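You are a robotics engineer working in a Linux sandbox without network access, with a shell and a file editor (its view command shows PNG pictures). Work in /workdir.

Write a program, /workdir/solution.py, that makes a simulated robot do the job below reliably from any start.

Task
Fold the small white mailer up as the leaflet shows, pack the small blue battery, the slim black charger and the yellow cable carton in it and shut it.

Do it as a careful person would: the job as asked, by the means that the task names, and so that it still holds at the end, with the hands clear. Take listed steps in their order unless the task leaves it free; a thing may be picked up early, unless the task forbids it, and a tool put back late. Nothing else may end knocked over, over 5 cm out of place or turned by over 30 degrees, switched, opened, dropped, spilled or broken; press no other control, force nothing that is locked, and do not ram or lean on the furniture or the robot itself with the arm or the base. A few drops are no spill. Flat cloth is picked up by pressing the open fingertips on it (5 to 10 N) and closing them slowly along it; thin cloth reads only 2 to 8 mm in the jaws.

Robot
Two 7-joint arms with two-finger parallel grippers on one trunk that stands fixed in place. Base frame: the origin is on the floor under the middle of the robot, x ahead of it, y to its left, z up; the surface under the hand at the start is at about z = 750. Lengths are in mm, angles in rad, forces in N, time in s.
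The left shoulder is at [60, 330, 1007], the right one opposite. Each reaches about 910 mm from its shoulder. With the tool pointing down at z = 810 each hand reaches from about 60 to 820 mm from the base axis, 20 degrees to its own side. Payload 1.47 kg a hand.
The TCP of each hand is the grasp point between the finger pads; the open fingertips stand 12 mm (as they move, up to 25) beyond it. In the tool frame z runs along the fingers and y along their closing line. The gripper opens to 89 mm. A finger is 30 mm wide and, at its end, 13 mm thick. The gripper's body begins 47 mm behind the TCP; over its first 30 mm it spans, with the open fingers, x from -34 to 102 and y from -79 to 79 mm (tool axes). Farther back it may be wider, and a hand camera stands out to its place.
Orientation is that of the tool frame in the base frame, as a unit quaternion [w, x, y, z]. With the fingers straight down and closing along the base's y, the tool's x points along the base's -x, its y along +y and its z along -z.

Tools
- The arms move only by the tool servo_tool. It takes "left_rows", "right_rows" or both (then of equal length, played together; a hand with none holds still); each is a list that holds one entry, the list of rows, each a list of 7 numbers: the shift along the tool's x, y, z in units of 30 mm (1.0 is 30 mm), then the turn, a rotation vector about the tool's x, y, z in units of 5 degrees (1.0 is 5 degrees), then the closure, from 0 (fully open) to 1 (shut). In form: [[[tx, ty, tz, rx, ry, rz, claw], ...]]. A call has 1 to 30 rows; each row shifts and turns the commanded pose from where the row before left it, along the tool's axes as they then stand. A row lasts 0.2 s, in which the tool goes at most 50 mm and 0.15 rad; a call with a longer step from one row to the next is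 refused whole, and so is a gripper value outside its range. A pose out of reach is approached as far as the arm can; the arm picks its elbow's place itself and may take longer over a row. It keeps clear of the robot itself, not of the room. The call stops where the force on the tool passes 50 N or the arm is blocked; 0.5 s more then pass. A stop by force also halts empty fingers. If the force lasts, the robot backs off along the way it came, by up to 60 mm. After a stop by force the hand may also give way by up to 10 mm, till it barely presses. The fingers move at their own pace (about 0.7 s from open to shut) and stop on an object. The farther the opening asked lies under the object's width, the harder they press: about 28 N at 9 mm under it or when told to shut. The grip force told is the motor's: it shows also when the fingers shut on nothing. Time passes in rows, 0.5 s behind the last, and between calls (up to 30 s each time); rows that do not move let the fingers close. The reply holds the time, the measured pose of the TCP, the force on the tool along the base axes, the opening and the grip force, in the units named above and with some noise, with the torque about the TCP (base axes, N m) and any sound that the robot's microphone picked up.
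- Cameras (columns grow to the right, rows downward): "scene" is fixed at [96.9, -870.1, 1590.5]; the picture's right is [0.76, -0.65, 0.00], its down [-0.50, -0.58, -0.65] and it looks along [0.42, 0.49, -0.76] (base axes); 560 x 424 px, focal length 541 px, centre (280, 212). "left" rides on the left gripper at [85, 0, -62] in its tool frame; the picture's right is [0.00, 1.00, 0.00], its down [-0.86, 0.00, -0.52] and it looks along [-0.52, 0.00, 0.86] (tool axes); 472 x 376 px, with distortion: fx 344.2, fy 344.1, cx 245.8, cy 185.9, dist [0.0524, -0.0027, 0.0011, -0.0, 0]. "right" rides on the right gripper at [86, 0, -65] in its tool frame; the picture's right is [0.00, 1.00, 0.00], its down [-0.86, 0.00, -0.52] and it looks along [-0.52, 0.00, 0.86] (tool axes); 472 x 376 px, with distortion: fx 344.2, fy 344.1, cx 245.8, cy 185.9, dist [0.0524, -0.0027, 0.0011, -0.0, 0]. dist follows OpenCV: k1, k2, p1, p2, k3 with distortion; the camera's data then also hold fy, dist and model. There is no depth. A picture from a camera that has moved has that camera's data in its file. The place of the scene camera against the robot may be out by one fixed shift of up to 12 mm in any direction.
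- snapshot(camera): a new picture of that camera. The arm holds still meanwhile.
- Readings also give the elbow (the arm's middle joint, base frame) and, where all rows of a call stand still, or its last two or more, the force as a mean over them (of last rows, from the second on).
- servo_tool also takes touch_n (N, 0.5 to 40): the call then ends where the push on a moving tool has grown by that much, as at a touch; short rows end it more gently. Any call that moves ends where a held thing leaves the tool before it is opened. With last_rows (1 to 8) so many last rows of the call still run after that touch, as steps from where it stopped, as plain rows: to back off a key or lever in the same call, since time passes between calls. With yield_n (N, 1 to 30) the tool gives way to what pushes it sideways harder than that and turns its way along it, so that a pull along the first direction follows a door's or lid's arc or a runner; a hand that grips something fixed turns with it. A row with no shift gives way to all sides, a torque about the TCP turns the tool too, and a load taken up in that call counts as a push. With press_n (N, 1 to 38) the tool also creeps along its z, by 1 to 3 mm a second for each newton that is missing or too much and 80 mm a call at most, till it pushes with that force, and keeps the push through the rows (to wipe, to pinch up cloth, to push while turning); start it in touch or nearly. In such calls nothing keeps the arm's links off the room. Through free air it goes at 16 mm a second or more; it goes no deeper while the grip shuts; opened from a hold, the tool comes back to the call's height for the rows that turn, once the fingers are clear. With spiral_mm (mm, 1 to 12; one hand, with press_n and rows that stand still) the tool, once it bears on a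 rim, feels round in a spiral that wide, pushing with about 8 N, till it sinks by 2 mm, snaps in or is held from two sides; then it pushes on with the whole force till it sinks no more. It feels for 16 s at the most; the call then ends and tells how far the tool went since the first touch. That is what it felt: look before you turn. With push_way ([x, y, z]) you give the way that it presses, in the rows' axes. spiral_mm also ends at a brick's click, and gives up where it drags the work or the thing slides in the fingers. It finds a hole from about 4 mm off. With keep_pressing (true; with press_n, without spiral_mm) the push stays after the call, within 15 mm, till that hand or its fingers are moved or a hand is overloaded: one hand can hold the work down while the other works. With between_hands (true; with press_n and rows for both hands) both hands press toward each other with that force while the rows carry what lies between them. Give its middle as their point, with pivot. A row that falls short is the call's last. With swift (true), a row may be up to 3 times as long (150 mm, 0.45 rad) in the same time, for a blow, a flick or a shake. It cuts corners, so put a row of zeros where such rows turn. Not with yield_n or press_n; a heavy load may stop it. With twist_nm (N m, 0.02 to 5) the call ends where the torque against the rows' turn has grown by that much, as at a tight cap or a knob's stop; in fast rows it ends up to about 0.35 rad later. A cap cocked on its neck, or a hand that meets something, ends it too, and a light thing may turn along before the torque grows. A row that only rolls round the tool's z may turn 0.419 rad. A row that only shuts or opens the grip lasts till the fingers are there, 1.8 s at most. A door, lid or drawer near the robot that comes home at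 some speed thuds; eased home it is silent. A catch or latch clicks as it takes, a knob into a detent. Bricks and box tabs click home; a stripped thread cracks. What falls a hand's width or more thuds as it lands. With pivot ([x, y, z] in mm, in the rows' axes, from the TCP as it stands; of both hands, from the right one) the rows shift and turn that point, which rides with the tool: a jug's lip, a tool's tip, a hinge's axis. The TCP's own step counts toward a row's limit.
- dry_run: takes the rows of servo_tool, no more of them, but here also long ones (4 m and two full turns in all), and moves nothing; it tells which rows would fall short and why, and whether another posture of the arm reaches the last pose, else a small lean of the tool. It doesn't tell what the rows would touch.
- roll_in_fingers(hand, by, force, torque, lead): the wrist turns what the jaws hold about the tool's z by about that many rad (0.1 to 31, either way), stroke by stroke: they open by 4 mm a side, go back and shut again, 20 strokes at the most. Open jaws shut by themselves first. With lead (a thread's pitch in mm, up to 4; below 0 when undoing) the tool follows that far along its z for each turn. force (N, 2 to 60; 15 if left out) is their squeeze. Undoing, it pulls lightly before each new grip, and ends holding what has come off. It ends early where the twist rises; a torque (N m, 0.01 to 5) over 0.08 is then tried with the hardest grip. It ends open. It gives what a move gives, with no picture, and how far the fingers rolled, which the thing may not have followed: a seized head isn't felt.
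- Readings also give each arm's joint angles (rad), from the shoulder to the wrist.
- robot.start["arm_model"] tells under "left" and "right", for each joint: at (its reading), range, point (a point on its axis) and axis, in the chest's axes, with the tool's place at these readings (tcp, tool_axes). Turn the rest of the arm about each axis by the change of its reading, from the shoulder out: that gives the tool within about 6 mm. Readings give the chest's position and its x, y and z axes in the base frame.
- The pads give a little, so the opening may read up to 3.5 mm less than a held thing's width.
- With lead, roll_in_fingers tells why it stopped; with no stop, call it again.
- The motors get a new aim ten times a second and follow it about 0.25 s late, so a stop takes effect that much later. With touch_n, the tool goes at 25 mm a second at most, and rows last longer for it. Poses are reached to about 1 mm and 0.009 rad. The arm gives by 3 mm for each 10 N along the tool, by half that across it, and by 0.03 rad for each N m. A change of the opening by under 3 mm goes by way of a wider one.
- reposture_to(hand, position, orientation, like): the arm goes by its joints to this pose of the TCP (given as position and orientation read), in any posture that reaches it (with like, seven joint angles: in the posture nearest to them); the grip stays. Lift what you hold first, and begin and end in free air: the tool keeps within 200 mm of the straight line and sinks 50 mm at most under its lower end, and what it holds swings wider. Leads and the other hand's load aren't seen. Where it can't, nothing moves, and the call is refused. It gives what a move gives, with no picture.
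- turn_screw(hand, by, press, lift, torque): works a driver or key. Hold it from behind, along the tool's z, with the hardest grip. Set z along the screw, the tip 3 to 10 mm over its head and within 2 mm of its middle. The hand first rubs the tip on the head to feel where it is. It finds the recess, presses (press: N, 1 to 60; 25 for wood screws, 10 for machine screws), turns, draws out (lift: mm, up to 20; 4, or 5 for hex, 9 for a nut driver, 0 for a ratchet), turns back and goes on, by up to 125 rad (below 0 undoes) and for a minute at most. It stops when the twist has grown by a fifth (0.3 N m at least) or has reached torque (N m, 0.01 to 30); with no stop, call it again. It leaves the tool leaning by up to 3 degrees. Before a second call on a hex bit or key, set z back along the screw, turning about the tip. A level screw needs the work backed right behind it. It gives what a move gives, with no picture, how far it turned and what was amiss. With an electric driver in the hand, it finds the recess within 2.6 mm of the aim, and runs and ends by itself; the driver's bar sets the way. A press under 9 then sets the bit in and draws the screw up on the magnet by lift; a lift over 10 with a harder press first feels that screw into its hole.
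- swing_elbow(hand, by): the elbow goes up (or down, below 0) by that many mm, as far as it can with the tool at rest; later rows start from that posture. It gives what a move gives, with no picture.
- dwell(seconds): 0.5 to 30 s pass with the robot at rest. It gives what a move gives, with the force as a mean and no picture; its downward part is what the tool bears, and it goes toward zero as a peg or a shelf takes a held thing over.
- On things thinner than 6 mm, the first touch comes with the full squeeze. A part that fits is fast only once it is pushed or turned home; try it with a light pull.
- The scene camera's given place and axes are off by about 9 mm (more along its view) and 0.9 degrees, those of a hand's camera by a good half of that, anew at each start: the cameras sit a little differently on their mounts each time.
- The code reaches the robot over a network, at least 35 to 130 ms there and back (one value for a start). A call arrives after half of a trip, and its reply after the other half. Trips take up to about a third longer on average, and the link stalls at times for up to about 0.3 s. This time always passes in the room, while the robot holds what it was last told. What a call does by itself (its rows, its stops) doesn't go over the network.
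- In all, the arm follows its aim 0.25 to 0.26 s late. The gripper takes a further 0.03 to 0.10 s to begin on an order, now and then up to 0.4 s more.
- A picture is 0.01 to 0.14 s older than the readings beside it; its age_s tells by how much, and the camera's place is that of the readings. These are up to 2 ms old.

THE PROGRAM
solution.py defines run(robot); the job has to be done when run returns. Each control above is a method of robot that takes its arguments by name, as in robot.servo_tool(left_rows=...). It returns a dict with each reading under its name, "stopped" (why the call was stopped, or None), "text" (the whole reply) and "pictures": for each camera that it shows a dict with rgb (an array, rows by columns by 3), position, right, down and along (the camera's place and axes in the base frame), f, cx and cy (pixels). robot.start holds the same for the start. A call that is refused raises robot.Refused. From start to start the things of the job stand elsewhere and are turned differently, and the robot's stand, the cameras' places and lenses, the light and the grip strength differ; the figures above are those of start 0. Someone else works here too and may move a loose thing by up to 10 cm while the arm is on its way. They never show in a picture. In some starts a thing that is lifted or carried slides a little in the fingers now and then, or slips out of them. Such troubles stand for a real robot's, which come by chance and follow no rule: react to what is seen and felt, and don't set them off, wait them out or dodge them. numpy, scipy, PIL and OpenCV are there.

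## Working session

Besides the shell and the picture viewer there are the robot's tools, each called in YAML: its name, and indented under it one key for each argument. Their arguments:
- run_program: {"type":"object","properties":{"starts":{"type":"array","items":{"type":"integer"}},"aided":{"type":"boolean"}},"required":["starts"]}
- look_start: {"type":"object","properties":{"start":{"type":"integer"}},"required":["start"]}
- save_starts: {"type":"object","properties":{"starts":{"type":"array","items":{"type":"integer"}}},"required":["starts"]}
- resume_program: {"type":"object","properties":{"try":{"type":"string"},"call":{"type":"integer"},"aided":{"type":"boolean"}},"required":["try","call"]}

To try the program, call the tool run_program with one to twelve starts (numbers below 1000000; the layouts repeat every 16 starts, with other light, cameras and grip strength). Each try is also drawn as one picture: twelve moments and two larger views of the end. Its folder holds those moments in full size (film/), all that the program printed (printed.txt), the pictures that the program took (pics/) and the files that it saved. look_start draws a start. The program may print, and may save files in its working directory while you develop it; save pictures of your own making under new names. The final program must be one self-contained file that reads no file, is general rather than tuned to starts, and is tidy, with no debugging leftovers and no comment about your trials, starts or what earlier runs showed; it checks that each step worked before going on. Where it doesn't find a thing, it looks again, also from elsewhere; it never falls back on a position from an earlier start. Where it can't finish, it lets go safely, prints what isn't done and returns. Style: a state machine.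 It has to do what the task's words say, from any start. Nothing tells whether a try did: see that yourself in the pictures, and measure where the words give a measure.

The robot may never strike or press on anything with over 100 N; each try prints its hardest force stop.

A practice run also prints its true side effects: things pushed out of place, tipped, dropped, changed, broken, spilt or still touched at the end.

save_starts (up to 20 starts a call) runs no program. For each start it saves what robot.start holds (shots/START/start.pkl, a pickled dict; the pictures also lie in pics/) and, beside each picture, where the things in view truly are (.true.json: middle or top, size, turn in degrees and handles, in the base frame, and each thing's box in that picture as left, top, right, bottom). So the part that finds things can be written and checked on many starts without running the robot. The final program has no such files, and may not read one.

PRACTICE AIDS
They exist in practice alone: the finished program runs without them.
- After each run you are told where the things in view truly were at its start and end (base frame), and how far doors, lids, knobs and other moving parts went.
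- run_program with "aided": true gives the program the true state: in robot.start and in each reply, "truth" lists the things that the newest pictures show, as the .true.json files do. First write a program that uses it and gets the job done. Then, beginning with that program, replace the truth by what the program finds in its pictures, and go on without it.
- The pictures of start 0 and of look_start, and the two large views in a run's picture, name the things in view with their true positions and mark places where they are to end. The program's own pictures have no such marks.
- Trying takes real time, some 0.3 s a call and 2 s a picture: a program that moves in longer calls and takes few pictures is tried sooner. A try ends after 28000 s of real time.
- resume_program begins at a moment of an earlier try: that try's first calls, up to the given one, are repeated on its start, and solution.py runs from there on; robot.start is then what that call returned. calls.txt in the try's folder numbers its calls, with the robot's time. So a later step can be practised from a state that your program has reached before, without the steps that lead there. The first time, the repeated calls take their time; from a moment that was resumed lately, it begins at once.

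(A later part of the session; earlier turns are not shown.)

```bash
cd /workdir && cat dev/a_base.py
```

```text
"""Folds the small white mailer, packs the battery, the charger and the cable carton, and shuts it.

Lengths are in mm, angles in degrees, forces in N.  Most moves are written in the mailer's frame:
its origin lies on the table under the middle of the floor, x runs towards the right wall and
y towards the lid.  Azimuths count from x.  Moves are written for the right hand and mirrored
for the left.  Card springs back, so each crease is folded further than it is to stay.
"""
import itertools
import math
import re
from collections import namedtuple

import cv2
import numpy as np
from scipy.spatial.transform import Rotation
import time #D
_log = open('log.txt', 'w') #D
STOP = None #D
def log(*a): print(*a, file=_log, flush=True) #D

X, Y, Z = np.eye(3)
LEFT, RIGHT = HANDS = ('left', 'right')
SIDE = {LEFT: -1, RIGHT: 1}
OTHER = {LEFT: RIGHT, RIGHT: LEFT}
SHOULDER = {LEFT: np.array([60., 330., 1007.]), RIGHT: np.array([60., -330., 1007.])}
TABLE = 750.
FULL_OPENING = 88.9
TIP = (15., 8.3)                      # half sizes of the shut fingertips
CAMERA, GAZE = np.array([85., 0., -63.]), np.array([-0.52, 0., 0.86])   # in the tool's axes
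ELBOW_OUT = {LEFT: 405, RIGHT: 470}   # the room's wall may be near on the left


class Trouble(Exception):
    """A step did not work.  `back_to` names an earlier step that has to be done again."""

    def __init__(self, message, back_to=None):
        super().__init__(message)
        self.back_to = back_to


# ---------------------------------------------------------------- geometry

def vec(*values):
    return np.array(values, float)


def norm(v):
    return float(np.linalg.norm(v))


def sind(angle):
    return math.sin(math.radians(angle))


def cosd(angle):
    return math.cos(math.radians(angle))


def wrap(angle):
    return (angle + 180) % 360 - 180


def heading(v):
    return math.degrees(math.atan2(v[1], v[0]))


def flat(azimuth):
    return vec(cosd(azimuth), sind(azimuth), 0)


def expm(rotvec):
    return cv2.Rodrigues(np.asarray(rotvec, float))[0]


def logm(R):
    return Rotation.from_matrix(R).as_rotvec()


def rot(axis, angle):
    return expm(axis / norm(axis) * math.radians(angle))


def ramp(x, low, high):
    """0 at `low`, 1 at `high`, level beyond."""
    return np.clip((x - low) / (high - low), 0, 1)


class Frame(namedtuple('Frame', 'x y yaw')):
    """A place on the table."""

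    @property
    def origin(self):
        return vec(self.x, self.y, TABLE)

    @property
    def axes(self):
        return rot(Z, self.yaw)

    def world(self, points):
        return points @ self.axes.T + self.origin

    def local(self, points):
        return (points - self.origin) @ self.axes


BASE = Frame(0., 0., 0.)


# ---------------------------------------------------------------- hand poses

Way = namedtuple('Way', 'p R claw rows')   # a pose to pass, the closure and the least number of rows


def claw_for(width):
    return 1 - width / FULL_OPENING


def tip_length(claw):
    """How far the fingertips stand beyond the TCP."""
    return float(np.interp(claw, np.linspace(0, 1, 9), [12.1, 16.4, 19.6, 22.0, 23.8, 24.9, 25.4, 25.2, 24.4]))


def grip(camera, lean_to=0., lean=0.):
    """Fingers down with the camera towards one azimuth, then the hand leant towards another."""
    x = flat(camera)
    return rot(flat(lean_to + 90), lean) @ np.column_stack([x, np.cross(-Z, x), -Z])


def lean_and_camera(R):
    """The reverse of `grip`: the lean as a rotation vector, and the camera's azimuth."""
    axis = np.cross(-Z, R[:, 2])
    lean = axis / norm(axis) * math.atan2(norm(axis), -R[2, 2]) if norm(axis) > 1e-9 else np.zeros(3)
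    return lean, heading(expm(-lean) @ R[:, 0])


def tip_at(point, R, width=0., rows=1):
    claw = claw_for(width)
    return Way(vec(*point) - R[:, 2] * tip_length(claw), R, claw, rows)


def corner(point, R, towards, rows=1):
    """Shut fingers with that edge of their tip which lies `towards` a direction at `point`."""
    return tip_at(vec(*point) - R[:, 0] * math.copysign(TIP[0], R[:, 0] @ towards), R, rows=rows)


def viewing(point, R, distance, width=0.):
    """The hand's camera looks at `point` from this distance."""
    return Way(vec(*point) - R @ (CAMERA + distance * GAZE), R, claw_for(width), 1)


def moved(way, *shift):
    return way._replace(p=way.p + vec(*shift))


def drawn_back(way, distance):
    return way._replace(p=way.p - distance * way.R[:, 2])


def turned(way, point, R):
    return way._replace(p=point + R @ (way.p - point), R=R @ way.R)


def slow(way, rows):
    return way._replace(rows=rows)


def mirrored(way, side):
    if side > 0:
        return way
    mirror = np.diag([-1., 1, 1])
    return way._replace(p=mirror @ way.p, R=mirror @ way.R @ np.diag([1., -1, 1]))


# ---------------------------------------------------------------- motion

class Arm:
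    """Foresees an arm's joint angles: it follows the tool with the least joint motion."""

    def __init__(self, model, chest):
        self.model = {key: np.array(value, float) for key, value in model.items()}
        self.chest = vec(*chest)
        self.shoulder = self.chest + self.model['point'][0]

    def forward(self, q):
        """The tool's position and axes, the joints' points, and the Jacobian."""
        model, R, shift, axes, points = self.model, np.eye(3), self.chest, [], []
        for axis, point, turn in zip(model['axis'], model['point'], q - model['at']):
            axes.append(R @ axis)
            points.append(R @ point + shift)
            step = expm(axis * turn)
            shift, R = shift + R @ (point - step @ point), R @ step
        p, axes, points = R @ model['tcp'] + shift, np.array(axes), np.array(points)
        return p, R @ model['tool_axes'].T, points, np.r_[np.cross(axes, p - points).T / 300, axes.T]

    def follow(self, q, p, R):
        for _ in range(2):
            at, axes, _, J = self.forward(q)
            q = q + J.T @ np.linalg.solve(J @ J.T + 1e-4 * np.eye(6), np.r_[(p - at) / 300, logm(R @ axes.T)])
        return q

    def raised(self, q):
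        """The same tool pose with the elbow at the top of its circle."""
        p, R = self.forward(q)[:2]
        for _ in range(25):
            _, _, points, J = self.forward(q)
            free = np.linalg.svd(J)[2][-1]
            rise = np.cross(J[3:, :3].T, points[3] - points[:3])[:, 2] @ free[:3]
            if abs(rise) < 1.5:
                break
            q = self.follow(q + free * np.clip(rise / 100, -0.15, 0.15), p, R)
        return q

    def posture(self, p, R):
        """The joint angles for a pose, with the elbow up."""
        q = vec(self.model['at'][0], 0, 0, 1.9, 0, 1.2, 0)
        q[0] += math.radians(wrap(heading(p - self.shoulder) - heading(self.forward(q)[0] - self.shoulder))) \
            * self.model['axis'][0, 2]
        at, axes = self.forward(q)[:2]
        lean, goal_lean = lean_and_camera(axes), lean_and_camera(R)
        for t in (0.25, 0.5, 0.75, 1.):
            q = self.follow(q, at + t * (p - at), expm(lean[0] + t * (goal_lean[0] - lean[0])) @ grip(lean[1]))
        q = self.raised(q)
        q[6] += logm(self.forward(q)[1].T @ R)[2] * np.sign(self.model['axis'][6] @ self.model['tool_axes'][2])
        q[6] = math.radians(wrap(math.degrees(q[6])))
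        return q

    def ease(self, p, R):
        """How far, roughly in mm, a pose keeps from the arm's limits; and the arm's elbow, wrist and tool there."""
        q = self.posture(p, R)
        at, _, points, _ = self.forward(q)
        wrist = p - 247 * R[:, 2]
        return min(640 - norm(points[5] - points[0]) - 5 * norm(at - p), 150 * (2.95 - abs(q[6])), 200 * (q[5] - 0.1),
                   *(norm((wrist - shoulder)[:2]) - 190 for shoulder in SHOULDER.values())), \
            np.array([points[3], points[5], wrist, p])

    def elbow(self, q):
        return self.forward(q)[2][3]

    def slack(self, q):
        """How far the elbow lies under the top of its circle."""
        points = self.forward(q)[2]
        axis = (points[5] - points[0]) / norm(points[5] - points[0])
        out = points[3] - points[0]
        out -= axis * (out @ axis)
        return norm(out) * math.sqrt(1 - axis[2] ** 2) - out[2]


class Hands:
    """Moves both hands through poses given in `frame`, and tells their readings in it."""

    def __init__(self, robot):
        self.robot = robot
        self.reading = robot.start
        self.frame = BASE
        self.heard = ''
        self.arm = {h: Arm(robot.start['arm_model'][h], robot.start['chest position']) for h in HANDS}
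        self.claw = {h: float(np.clip(claw_for(self.width(h)), 0, 1)) for h in HANDS}
        self.command = {h: self.measured(h) for h in HANDS}
        self.calls = 0; self.card = {}; self.mock = type(robot).__name__ == 'Fake'; globals()['BOT'] = self; self.truth = {} #D
        self.note(robot.start) #D
        for h in HANDS: #D
            if robot.start[h + '_gripper_force'] > 10: self.claw[h] = 1. #D
            if norm(self.force(h)) > 4: self.command[h] = (self.command[h][0] - self.give(h) @ self.force(h), self.command[h][1]) #D

    def note(self, r): #D
        for t in r.get('truth', []): self.truth[t['name']] = t #D
    def say(self, tag, hs=HANDS, **card): #D
        self.card.update(card) #D
        if self.mock and self.robot.rec: self.robot.rec[-1]['tag'] = tag #D
        L = self.reading; f = lambda a: '(' + ' '.join('%.0f' % x for x in a) + ')' #D
        o = ' '.join(f"{''.join(w[0] for w in t['name'][19:].split())}={t['now']:.0f}" for t in sorted(L.get('truth', []), key=lambda t: t['name']) if 'now' in t and 'mailer' in t['name'] and abs(t['now']) > 2) #D
        for t in L.get('truth', []): #D
            if t['name'] == 'small white mailer': o += f" M{f(self.frame.local(vec(*t['centre'])))} y{wrap(t['yaw'] - self.frame.yaw):.0f} t{t['tilt']}" #D
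        log(f'[{self.calls}] {tag} t={L["clock"]:.0f}', *[f'{h[0]}{f(self.tip(h))}F{f(self.force(h))}' + (f'w{self.width(h):.1f}' if self.width(h) > 0.5 else '') for h in hs], o) #D
    def seen(self, place, angles, share, before): #D
        t = self.truth.get('small white mailer'); d = lambda a, b: '(%.1f %.1f %.1f)' % (*a.local(b.origin)[:2], wrap(b.yaw - a.yaw)) #D
        log(f'   [{self.calls}] look share {share:.2f} moved', d(before, place), 'at', np.round(place).tolist(), {k: round(angles[k]) for k in Eyes.SHAKY if k in angles}, 'err ' + d(Frame(*t['centre'][:2], t['yaw']), place) if t else '') #D
    def saw(self, thing, score, place): #D
        t = self.truth.get(thing.name) #D
        log(f'   [{self.calls}] saw {thing.name} {score:.2f}', np.round(place).tolist(), 'err %.0f %.0f %.0f' % (place.x - t['centre'][0], place.y - t['centre'][1], wrap(2 * (place.yaw - t['yaw'])) / 2) if t else '') #D
    def measured(self, hand):
        return vec(*self.reading[hand + '_position']), \
            Rotation.from_quat(np.roll(self.reading[hand + '_orientation'], -1)).as_matrix()

    def joints(self, hand):
        return vec(*self.reading[hand + '_joint angles'])

    def width(self, hand):
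        return self.reading[hand + '_width']

    def tip(self, hand):
        p, R = self.measured(hand)
        return self.frame.local(p + R[:, 2] * tip_length(claw_for(self.width(hand))))

    def force(self, hand):
        return vec(*self.reading.get(hand + '_mean force', self.reading[hand + '_ft_force'])) @ self.frame.axes

    def give(self, hand):
        """The arm's compliance in mm/N, which depends on how far it reaches out."""
        out = (self.command[hand][0] - SHOULDER[hand])[:2]
        k = 450 / norm(out)
        stiffness = [[1.72, 0, -0.95 * k ** 0.6], [0, 1.17 * k ** 0.9, 0], [-0.95 * k ** 0.6, 0, 2.11 * k]]
        axes = rot(Z, heading(out) - self.frame.yaw)
        return axes @ np.linalg.inv(stiffness) @ axes.T

    def aim(self, hand, shift=(0, 0, 0), rows=1):
        """The pose that the hand was last told, shifted."""
        p, R = self.command[hand]
        return Way(self.frame.local(p) + vec(*shift), self.frame.axes.T @ R, self.claw[hand], rows)

    def unloaded(self, hand, shift=(0, 0, 0), rows=1):
        """The pose in which the hand stands where it does, but bears no load."""
        return self.aim(hand, self.give(hand) @ self.force(hand) + vec(*shift), rows)

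    def bearing(self, hand, force):
        """The pose in which the hand would bear `force`."""
        shift = 0.9 * self.give(hand) @ (self.force(hand) - force)
        shift *= not self.mock #D
        return self.aim(hand, shift, max(2, math.ceil(norm(shift) / 3.5)))

    def interpolate(self, hand, ways, step, turn):
        """One pose a row.  The hand rolls the long way round where the wrist's limit bars the short one."""
        (p, R), q, arm, poses = self.command[hand], self.joints(hand), self.arm[hand], []
        lean, camera = lean_and_camera(R)
        for way in ways:
            goal = self.frame.world(way.p)
            goal_lean, goal_camera = lean_and_camera(self.frame.axes @ way.R)
            short = wrap(goal_camera - camera)
            for roll in (short, short - math.copysign(360, short)):
                def between(t):
                    return expm(lean + t * (goal_lean - lean)) @ grip(camera + t * roll)
                angle = 8 * max(norm(logm(between(t).T @ between(t + 1 / 8))) for t in (0, 3 / 8, 7 / 8))
                rows = max(way.rows, math.ceil(norm(goal - p) / step - 1e-6), math.ceil(angle / turn))
                part = [(p + t * (goal - p), between(t), way.claw) for t in np.arange(1, rows + 1) / rows]
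                reached = q
                for pose in part:
                    reached = arm.follow(reached, *pose[:2])
                if abs(short) < 25 or abs(arm.raised(reached)[6]) < math.pi:
                    break
            poses += part
            p, lean, camera, q = goal, goal_lean, camera + roll, reached
        return poses

    def elbow_stays_in(self, hand, poses):
        """How many of the poses the arm passes before its elbow would swing out."""
        q, arm, outwards = self.joints(hand), self.arm[hand], -SIDE[hand]
        limit = max(ELBOW_OUT[hand], outwards * arm.elbow(q)[1] + 1)
        for count, (p, R, _) in enumerate(poses):
            q = arm.follow(q, p, R)
            if outwards * arm.elbow(q)[1] > limit and arm.slack(q) > 2:
                return count
        return len(poses)

    def play(self, poses, **options):
        """One call of the servo."""
        rows = {}
        for hand, path in poses.items():
            (p, R), steps = self.command[hand], []
            for next_p, next_R, claw in path:
                step = (*(next_p - p) @ R / 30, *np.degrees(logm(R.T @ next_R)) / 5, claw)
                steps.append([round(float(value), 5) for value in step])
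                p, R = next_p, next_R
            rows[hand + '_rows'] = [steps]
        self.reading = self.robot.servo_tool(**rows, **options)
        self.heard += ' '.join(re.findall(r'heard:.*', self.reading['text']))
        self.calls += 1; self.note(self.reading) #D
        odd = [l for l in self.reading['text'].split('\n') if l.split(':')[0].replace('left_','').replace('right_','') not in ('clock','position','orientation','ft_force','torque','width','gripper_force','joint angles','elbow','chest position','chest axes','mean force','still pressing with') and 'stops so far' not in l and 'allow a turn' not in l and 'as much as was asked' not in l and l] #D
        if odd and 'touch_n' not in options: log('   ODD', self.calls, [o.replace('approached as far as the arm can', '')[:150] for o in odd], [np.round(self.joints(h), 1).tolist() for h in HANDS] if 'reach' in str(odd) else '') #D
        if self.reading['left_elbow'][1] > 425: log('   ELBOW', np.round(self.reading['left_elbow'])) #D
        stopped = self.reading['stopped'] or ('out of reach' in self.reading['text'] and 'out of reach')
        for hand in HANDS if stopped else poses:
            p, R = self.measured(hand)
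            if hand in poses:
                aim, turn, self.claw[hand] = poses[hand][-1]
            if stopped:
                self.command[hand] = p, R
                continue
            if norm(self.reading[hand + '_ft_force']) < 2.5:   # in free air the reading shows how the aim has drifted
                aim = aim + min(0.7, 0.1 + norm(aim - self.command[hand][0]) / 150) * (p - aim)
                turn = expm(0.5 * logm(R @ turn.T)) @ turn
            self.command[hand] = aim, turn
        return stopped

    def go(self, ways, step=40., turn=0.13, **options):
        """Plays the hands' ways together.  Returns whether a touch that was asked for ended them."""
        todo = {hand: self.interpolate(hand, path, step, turn) for hand, path in ways.items() if path}
        remaining = max(map(len, todo.values()))
        todo = {hand: poses + poses[-1:] * (remaining - len(poses)) for hand, poses in todo.items()}
        while remaining:
            count = min(remaining, 30)
            for hand, poses in todo.items():
                if self.elbow_stays_in(hand, poses[:count]) < count:
                    if self.arm[hand].slack(self.joints(hand)) > 1:
                        self.reading = self.robot.swing_elbow(hand=hand, by=200)
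                        self.calls += 1; log('   swing', hand, np.round(self.reading[hand + '_elbow'])) #D
                    count = min(count, max(1, self.elbow_stays_in(hand, poses[:count])))
            before = dict(self.command)
            stopped = self.play({hand: poses[:count] for hand, poses in todo.items()}, **options)
            if stopped and 'held thing' in stopped:
                # Card that glides along a finger is reported as lost; the steps' own checks tell a real loss.
                row = re.search(r'row (\d+)', self.reading['text'])
                count = min(count, max(1, int(row.group(1)) - 1)) if row else count
                for hand in set(HANDS) - set(todo):
                    todo[hand] = [(*before[hand], self.claw[hand])] * remaining
                self.heard += ' lost'
            elif stopped:
                if 'touch_n' in options and 'reach' not in stopped:
                    return True
                raise Trouble(f'the arm stopped ({stopped})')
            todo = {hand: poses[count:] for hand, poses in todo.items()}
            remaining -= count
        return False

    def move(self, hand, *ways, **options):
        return self.go({hand: list(ways)}, **options)

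    def travel(self, ways):
        self.go(ways, step=48., turn=0.14)

    def press(self, hand, force):
        """Builds up a downward push in two steps."""
        for share in (0.75, 1.):
            self.move(hand, self.bearing(hand, share * force * Z))
```

```bash
cd /workdir && cat dev/b_eyes.py
```

```text
# ---------------------------------------------------------------- the mailer and the things

CARD = 2.8
CREASE = 51.6      # of the front and the back wall, from the middle of the floor
WALL = 62.7
LID = 99.6
RIM = 66.          # height of the folded side walls
SIDE_WALL = 84.8   # their middle

Panel = namedtuple('Panel', 'parent hinge axis outline')


def mailer_panels():
    """The panels as they lie in the flat blank, parents first."""
    def symmetric(half):
        return half + [(-x, y) for x, y in reversed(half)]

    panels = {
        'floor': Panel(None, (0, 0), X, symmetric([(88.2, -CREASE), (88.2, CREASE)])),
        'front': Panel('floor', (0, -CREASE), -X,
                       symmetric([(84.7, -CREASE), (84.7, -114.4), (10.5, -114.4), (7.4, -107), (0.5, -104)])),
        'back': Panel('floor', (0, CREASE), X, symmetric([(84.7, CREASE), (84.7, 114.4)])),
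        'lid': Panel('back', (0, 114.4), X, symmetric([(77.3, 114.4), (77.3, 214)])),
        'flap': Panel('lid', (0, 214), X, symmetric([(72, 214), (72, 250), (69, 260), (62, 266.5), (52, 269)]))}
    ear = [(84.7, 54.3), (130, 54.3), (132.5, 57), (132.5, 95.5), (107.5, 110.3), (84.7, 111.3)]
    wing = [(77.3, 116.5), (88, 118), (100, 124), (112, 134), (122, 146), (130.5, 159), (130.5, 186.5), (77.3, 205)]
    for hand, side in SIDE.items():
        for name, parent, outline in (
                ('outer', 'floor', [(88.2, -52), (151.3, -52), (151.3, 52), (88.2, 52)]),
                ('top', hand + ' outer', [(151.3, -48.5), (158.1, -48.5), (158.1, 48.5), (151.3, 48.5)]),
                ('inner', hand + ' top', [(158.1, -48.2), (217.7, -45.3), (217.7, 45.3), (158.1, 48.2)]),
                ('front ear', 'front', [(x, -y) for x, y in ear]),
                ('back ear', 'back', ear),
                ('wing', 'lid', wing)):
            panels[f'{hand} {name}'] = Panel(parent, (side * outline[0][0], 0), -side * Y,
                                             [(side * x, y) for x, y in outline])
    return panels


PANELS = mailer_panels()


def folded(angles):
    """Each panel's outline and normal with the creases at these angles."""
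    placed, faces = {None: (np.eye(3), np.zeros(3))}, {}
    for name, panel in PANELS.items():
        R, shift = placed[panel.parent]
        turn, hinge = rot(panel.axis, angles.get(name, 0.)), vec(*panel.hinge, CARD / 2)
        R, shift = placed[name] = R @ turn, R @ (hinge - turn @ hinge) + shift
        faces[name] = np.array([vec(*point, CARD / 2) for point in panel.outline]) @ R.T + shift, R[:, 2]
    return faces


Thing = namedtuple('Thing', 'name colour width length height label')   # label: the width of the print on its top
BATTERY = Thing('small blue battery', 'blue', 55., 71., 19., 42.)
CHARGER = Thing('slim black charger', 'black', 36., 56., 16., 10.)
CARTON = Thing('yellow cable carton', 'yellow', 40., 75., 16., 12.)


# ---------------------------------------------------------------- sight

class View:
    """A hand camera's picture.  `mount` corrects the camera's given place: a shift and a turn in its own axes."""

    def __init__(self, hand, picture, mount):
        self.hand, self.picture, self.mount = hand, picture, mount
        self.axes = np.array([picture['right'], picture['down'], picture['along']], float).T
        self.rgb = cv2.GaussianBlur(np.asarray(picture['rgb'], np.float32), (0, 0), 0.7) + 2
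        red, green, blue = cv2.split(self.rgb)
        self.pale = blue / green                       # about 1 for card, 0.5 for the table
        wood = (self.pale < 0.62) & (green > 30)
        self.level = float(np.median(green[wood])) if wood.sum() > 2000 else 0.6 * float(np.median(green))
        lit = ramp(green / self.level, 0.45, 0.65)
        self.card = ramp(self.pale, 0.66, 0.78) * ramp(self.pale, 1.35, 1.2) * lit
        self.table = ramp(self.pale, 0.72, 0.6) * ramp(green / self.level, 0.3, 0.45) * ramp(red / green, 0.95, 1.05)

    @property
    def eye(self):
        return vec(*self.picture['position']) + self.axes @ self.mount[:3]

    def project(self, points):
        picture = self.picture
        seen = (points - self.eye) @ (self.axes @ expm(self.mount[3:] / 400))
        depth = np.maximum(seen[..., 2], 1.)
        x, y = np.clip(seen[..., 0] / depth, -3, 3), np.clip(seen[..., 1] / depth, -3, 3)
        k1, k2, p1, p2, k3 = picture.get('dist', (0, 0, 0, 0, 0))
        r2 = x * x + y * y
        near = np.minimum(r2, 1.)
        gain = 1 + near * (k1 + near * (k2 + near * k3))
        x, y = x * gain + 2 * p1 * x * y + p2 * (r2 + 2 * x * x), y * gain + p1 * (r2 + 2 * y * y) + 2 * p2 * x * y
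        return np.stack([picture['cx'] + picture['f'] * x, picture['cy'] + picture.get('fy', picture['f']) * y], -1)

    @staticmethod
    def sample(image, pixels):
        """The image at a two-dimensional array of pixels; 0 outside of it."""
        return cv2.remap(np.asarray(image, np.float32), pixels.astype(np.float32), None, cv2.INTER_LINEAR)

    def plan(self, image, middle, cells, cell, height=0.):
        """The image laid on the table: a square map whose rows run along the base's x."""
        steps = np.arange(-cells, cells + 1) * cell
        x, y = np.meshgrid(middle[0] + steps, middle[1] + steps, indexing='ij')
        return self.sample(image, self.project(np.stack([x, y, np.full_like(x, TABLE + height)], -1)))

    def pixels(self, place, length):
        """How many pixels a length on the table takes up, as an odd number."""
        return 1 + 2 * round(length / 2 * self.picture['f'] / norm(vec(*place[:2], TABLE) - self.eye))

    def on_table(self, points):
        """The places on the table that the points hide."""
        eye = self.eye
        return eye + (points - eye) * (eye[2] - TABLE) / np.maximum(eye[2] - points[..., 2:], 20)

    def mask(self, outlines):
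        mask = np.zeros(self.pale.shape, np.uint8)
        for outline in outlines:
            cv2.fillPoly(mask, [np.round(8 * self.project(outline)).astype(np.int32)], 1, shift=3)
        return mask

    def colour(self, name, ground):
        """How much each pixel looks like one of the things as it lies on this ground."""
        red, green, blue = cv2.split(self.rgb)
        if name == 'blue':
            return ramp(blue / red, 1.25, 1.5) * ramp(blue / self.level, 0.3, 0.5)
        known = (ground > 0.5).astype(np.float32)
        contrast = green * (cv2.blur(known, (91, 91)) + 0.02) / (cv2.blur(green * known, (91, 91)) + 0.02 * self.level)
        if name == 'black':
            return ramp(self.pale, 0.62, 0.75) * ramp(self.pale, 1.5, 1.3) * ramp(contrast, *(
                (0.7, 0.5) if ground is self.card else (1.0, 0.8)))
        return ramp(self.pale, 0.66, 0.56) * (1 if ground is self.card else ramp(contrast, 1.1, 1.3))


def search(views, images, outlines, middle, span, yaws, cell, ring):
    """Lays a thing's silhouette on the table at all places and yaws, and returns the best score and place.

    `images(view)` gives the evidence for lying inside the silhouette and in a ring around it.
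    """
    reach = max(np.abs(outline[:, :2]).max() for outline in outlines)
    half, cells = int((1.5 * reach + 40 + ring) / cell), int(span / cell)
    maps = [[view.plan(image, middle, half + cells, cell) for image in images(view)] for view in views]
    disc = cv2.getStructuringElement(cv2.MORPH_ELLIPSE, (2 * round(ring / cell) + 1,) * 2)
    best = (-math.inf, None)
    for yaw in yaws:
        frame, scores = Frame(*middle[:2], yaw), 0.
        for view, (within, around) in zip(views, maps):
            inside = np.zeros((2 * half + 1,) * 2, np.uint8)
            for outline in outlines:
                points = (view.on_table(frame.world(outline)) - frame.origin)[:, 1::-1] / cell + half
                cv2.fillPoly(inside, [np.round(8 * points).astype(np.int32)], 1, shift=3)
            for image, shape in ((within, inside), (around, cv2.dilate(inside, disc) - inside)):
                weights = shape.astype(np.float32) / max(1, int(shape.sum()))
                scores = scores + cv2.matchTemplate(image, weights, cv2.TM_CCORR) / (2 * len(views))
        index = np.unravel_index(scores.argmax(), scores.shape)
        if scores[index] > best[0]:
            best = float(scores[index]), Frame(*(vec(*middle[:2]) + (vec(*index) - cells) * cell), yaw)
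    return best


class Eyes:
    """Finds the mailer and the things with the hand cameras, which it first calibrates on the flat blank."""

    SHAKY = {'front': 6., 'back': 10., 'lid': 8.}   # creases whose angle is fitted too, and how far it may be off

    def __init__(self, robot):
        self.robot = robot
        self.mount = {hand: np.zeros(6) for hand in HANDS}

    def view(self, hand, reply=None):
        reply = reply or self.robot.snapshot(camera=hand)
        BOT.note(reply); BOT.calls += 'clock' not in reply #D
        return View(hand, reply['pictures'][hand], self.mount[hand])

    @staticmethod
    def rim(view, frame, faces, spacing=6.):
        """Points along the edges of the faces that the camera sees, and which way their edges run."""
        eye, points, along = frame.local(view.eye), [], []
        for name, (outline, normal) in faces.items():
            outline = outline + normal * math.copysign(CARD / 2, normal @ (eye - outline[0]))
            for start, end in zip(outline, np.roll(outline, -1, 0)):
                count = max(1, int(norm(end - start) / spacing + 1e-6))
                points.append(start + (np.arange(count)[:, None] + 0.5) / count * (end - start))
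                along.append(np.tile((end - start) / norm(end - start), (count, 1)))
        return frame.world(np.vstack(points)), np.vstack(along) @ frame.axes.T

    def edges(self, view, frame, faces, reach):
        """Looks across the expected silhouette for the step from card to table.

        Returns which points of the rim found it, their outward normals and the step's pixels, and
        how many points could have found it.
        """
        points, along = self.rim(view, frame, faces)
        pixels = view.project(points)
        tangent = view.project(points + along) - pixels
        tangent /= np.linalg.norm(tangent, axis=1, keepdims=True) + 1e-9
        normal = tangent[:, ::-1] * (1, -1)
        mask = view.mask(frame.world(outline + way * CARD / 2 * up) for outline, up in faces.values() for way in (-1, 1))
        across = vec(-5, -3.5, 3.5, 5)[:, None]
        covered = view.sample(mask, pixels[:, None] + normal[:, None] * across).reshape(-1, 2, 2).mean(2)
        normal *= np.where(covered[:, :1] > covered[:, 1:], 1, -1)
        size = vec(*mask.shape[::-1])
        chosen = np.flatnonzero((covered.max(1) > 0.9) & (covered.min(1) < 0.1) & (abs(pixels - size / 2) < size / 2 - 6).all(1))
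        if not len(chosen):
            return chosen, normal[:0], pixels[:0], 0
        pixels, normal, tangent = pixels[chosen], normal[chosen], tangent[chosen]
        offsets = np.arange(-reach - 4, reach + 4.1, 0.5)
        line = pixels[:, None] + normal[:, None] * offsets[:, None]
        blue, card, table = (sum(view.sample(image, line + k * tangent[:, None]) for k in (-1, 0, 1)) / 3
                             for image in (view.rgb[..., 2], view.card, view.table))
        step = (blue[:, 6:-10] - blue[:, 10:-6]) / (blue[:, 2:-14] + 1)
        step = step * (card[:, 2:-14] > 0.5) * (np.maximum(table[:, 14:-2], table[:, 16:]) > 0.5)
        peak = np.clip(step.argmax(1), 1, step.shape[1] - 2)
        before, at, after = (step[np.arange(len(peak)), peak + k] for k in (-1, 0, 1))
        found = (at > 0.15) & (at >= before) & (at >= after)
        offset = offsets[peak + 8] + 0.25 * (after - before) / np.maximum(2 * at - before - after, 1e-6)
        visible = (card + table)[:, [len(offsets) // 2 - 7, len(offsets) // 2 + 7]].min(1) > 0.5
        return chosen[found], normal[found], (pixels + normal * offset[:, None])[found], int((visible | found).sum())

    def fit(self, views, frame, angles, calibrate=False, reaches=(12, 7, 4, 3)):
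        """Moves the model's silhouette onto the one seen.  Returns the place, the angles and the matching share."""
        shaky = [name for name in self.SHAKY if angles.get('front' if name == 'front' else 'back')]
        hands = sorted({view.hand for view in views}) if calibrate else []
        values = np.r_[frame, 0., [angles.get(name, 0.) for name in shaky], np.ravel([self.mount[h] for h in hands])]
        prior = np.r_[values[:4 + len(shaky)], np.zeros(6 * len(hands))]
        spread = np.r_[15, 15, 6, 0.4, [self.SHAKY[name] for name in shaky], [3, 3, 9, 2.5, 2.5, 2.5] * len(hands)]

        def model(values):
            for hand, mount in zip(hands, values[4 + len(shaky):].reshape(-1, 6)):
                self.mount[hand][:] = mount
            bent = {**angles, **dict(zip(shaky, values[4:]))}
            return Frame(*values[:3]), folded(bent), bent

        def misses(values, seen):
            place, faces, _ = model(values)
            return np.concatenate([((view.project(self.rim(view, place, faces)[0][chosen]) - pixels) * normal).sum(1)
                                   for view, (chosen, normal, pixels, _) in zip(views, seen)]) + values[3]

        for reach in reaches:
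            seen = [self.edges(view, *model(values)[:2], reach) for view in views]
            miss = misses(values, seen)
            if len(miss) < 15:
                return frame, angles, 0.
            slope = np.array([(misses(values + 0.1 * change, seen) - miss) / 0.1 for change in np.eye(len(values))]).T
            update = np.zeros(len(values))
            for scale in (reach, reach / 2, reach / 4, reach / 4):
                weight = 0.5 / (1 + ((miss + slope @ update) / scale) ** 2)
                update = np.linalg.solve(slope.T @ (slope * weight[:, None]) + np.diag(spread ** -2.),
                                         (prior - values) / spread ** 2 - slope.T @ (weight * miss))
            values = values + update
        miss = misses(values, seen)
        self.last = dict(seen=seen, miss=miss, grow=values[3]) #D
        place, _, bent = model(values)
        return place, bent, (abs(miss) < 1.8).sum() / max(50, sum(count for *_, count in seen))

    def find_mailer(self, views, angles, near=None):
        """Like `fit`, after a search around `near` or all over the table."""
        def images(view):
            return view.card - 2 * view.table, view.table - 0.2 * view.card

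        outlines = [outline for outline, _ in folded(angles).values()]
        yaws = near.yaw + np.arange(-48, 49, 4) if near else np.arange(0, 360, 6)
        place = search(views, images, outlines, near or (500, 30), 150 if near else 340, yaws, 8., 24)[1]
        place = search(views, images, outlines, place, 30, place.yaw + np.arange(-6, 7, 2), 3., 15)[1]
        return self.fit(views, place, angles)

    @staticmethod
    def stands_out(view, frame, angles, name):
        """The share of card in the place that a panel would take up if it were not folded."""
        folded_away = view.mask(frame.world(outline) for outline, _ in folded(angles).values())
        place = view.mask([frame.world(folded({**angles, name: 0.})[name][0])]) > cv2.dilate(folded_away, np.ones((9, 9)))
        log('   stands out', name, place.sum(), view.card[place].sum().round(), view.table[place].sum().round()) #D
        return view.card[place].sum() / (view.card[place].sum() + view.table[place].sum() + 60)

    @staticmethod
    def table_edge(views, y):
        """The x of the table's front edge: a step from floor to table that all views place alike."""
        total = 0.
        for view in views:
            table, top, known = (view.plan(image, (330, y), 100, 2.) for image in
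                                 (view.table, np.maximum(view.table, view.card), np.ones_like(view.table)))
            total = total + (table[4:] * (1 - top[:-4]) * (known[:-4] > 0.99)).mean(1)
        total = np.convolve(total, np.ones(3), 'same')
        return 134. + 2 * total.argmax() if total.max() > 0.4 else None

    @staticmethod
    def find_thing(views, thing, near, span, packed=False):
        """The score and the place of a thing; its width lies along the place's yaw."""
        def images(view):
            ground = view.card if packed else view.table
            colour = view.colour(thing.colour, ground)
            whole = cv2.morphologyEx(colour, cv2.MORPH_CLOSE, np.ones((view.pixels(near, thing.label),) * 2))
            return 1.5 * whole - 0.5 - 0.5 * ground * (1 - whole), 1 - 2 * (colour if packed else 1 - ground * (1 - colour))

        top = np.array([(x * thing.width / 2, y * thing.length / 2, thing.height)
                        for x, y in ((-1, -1), (1, -1), (1, 1), (-1, 1))])
        low = top - thing.height * Z * (0.3 if thing is CARTON else 1)   # the carton's sides are as dark as the table
        outlines = [top] + [np.array([top[i - 1], top[i], low[i], low[i - 1]]) for i in range(4)]
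        place = search(views, images, outlines, near, span, range(0, 180, 12), 3., 9)[1]
        return search(views, images, outlines, place, 12, place.yaw + np.arange(-9, 9.1, 1.5), 1., 7)
```

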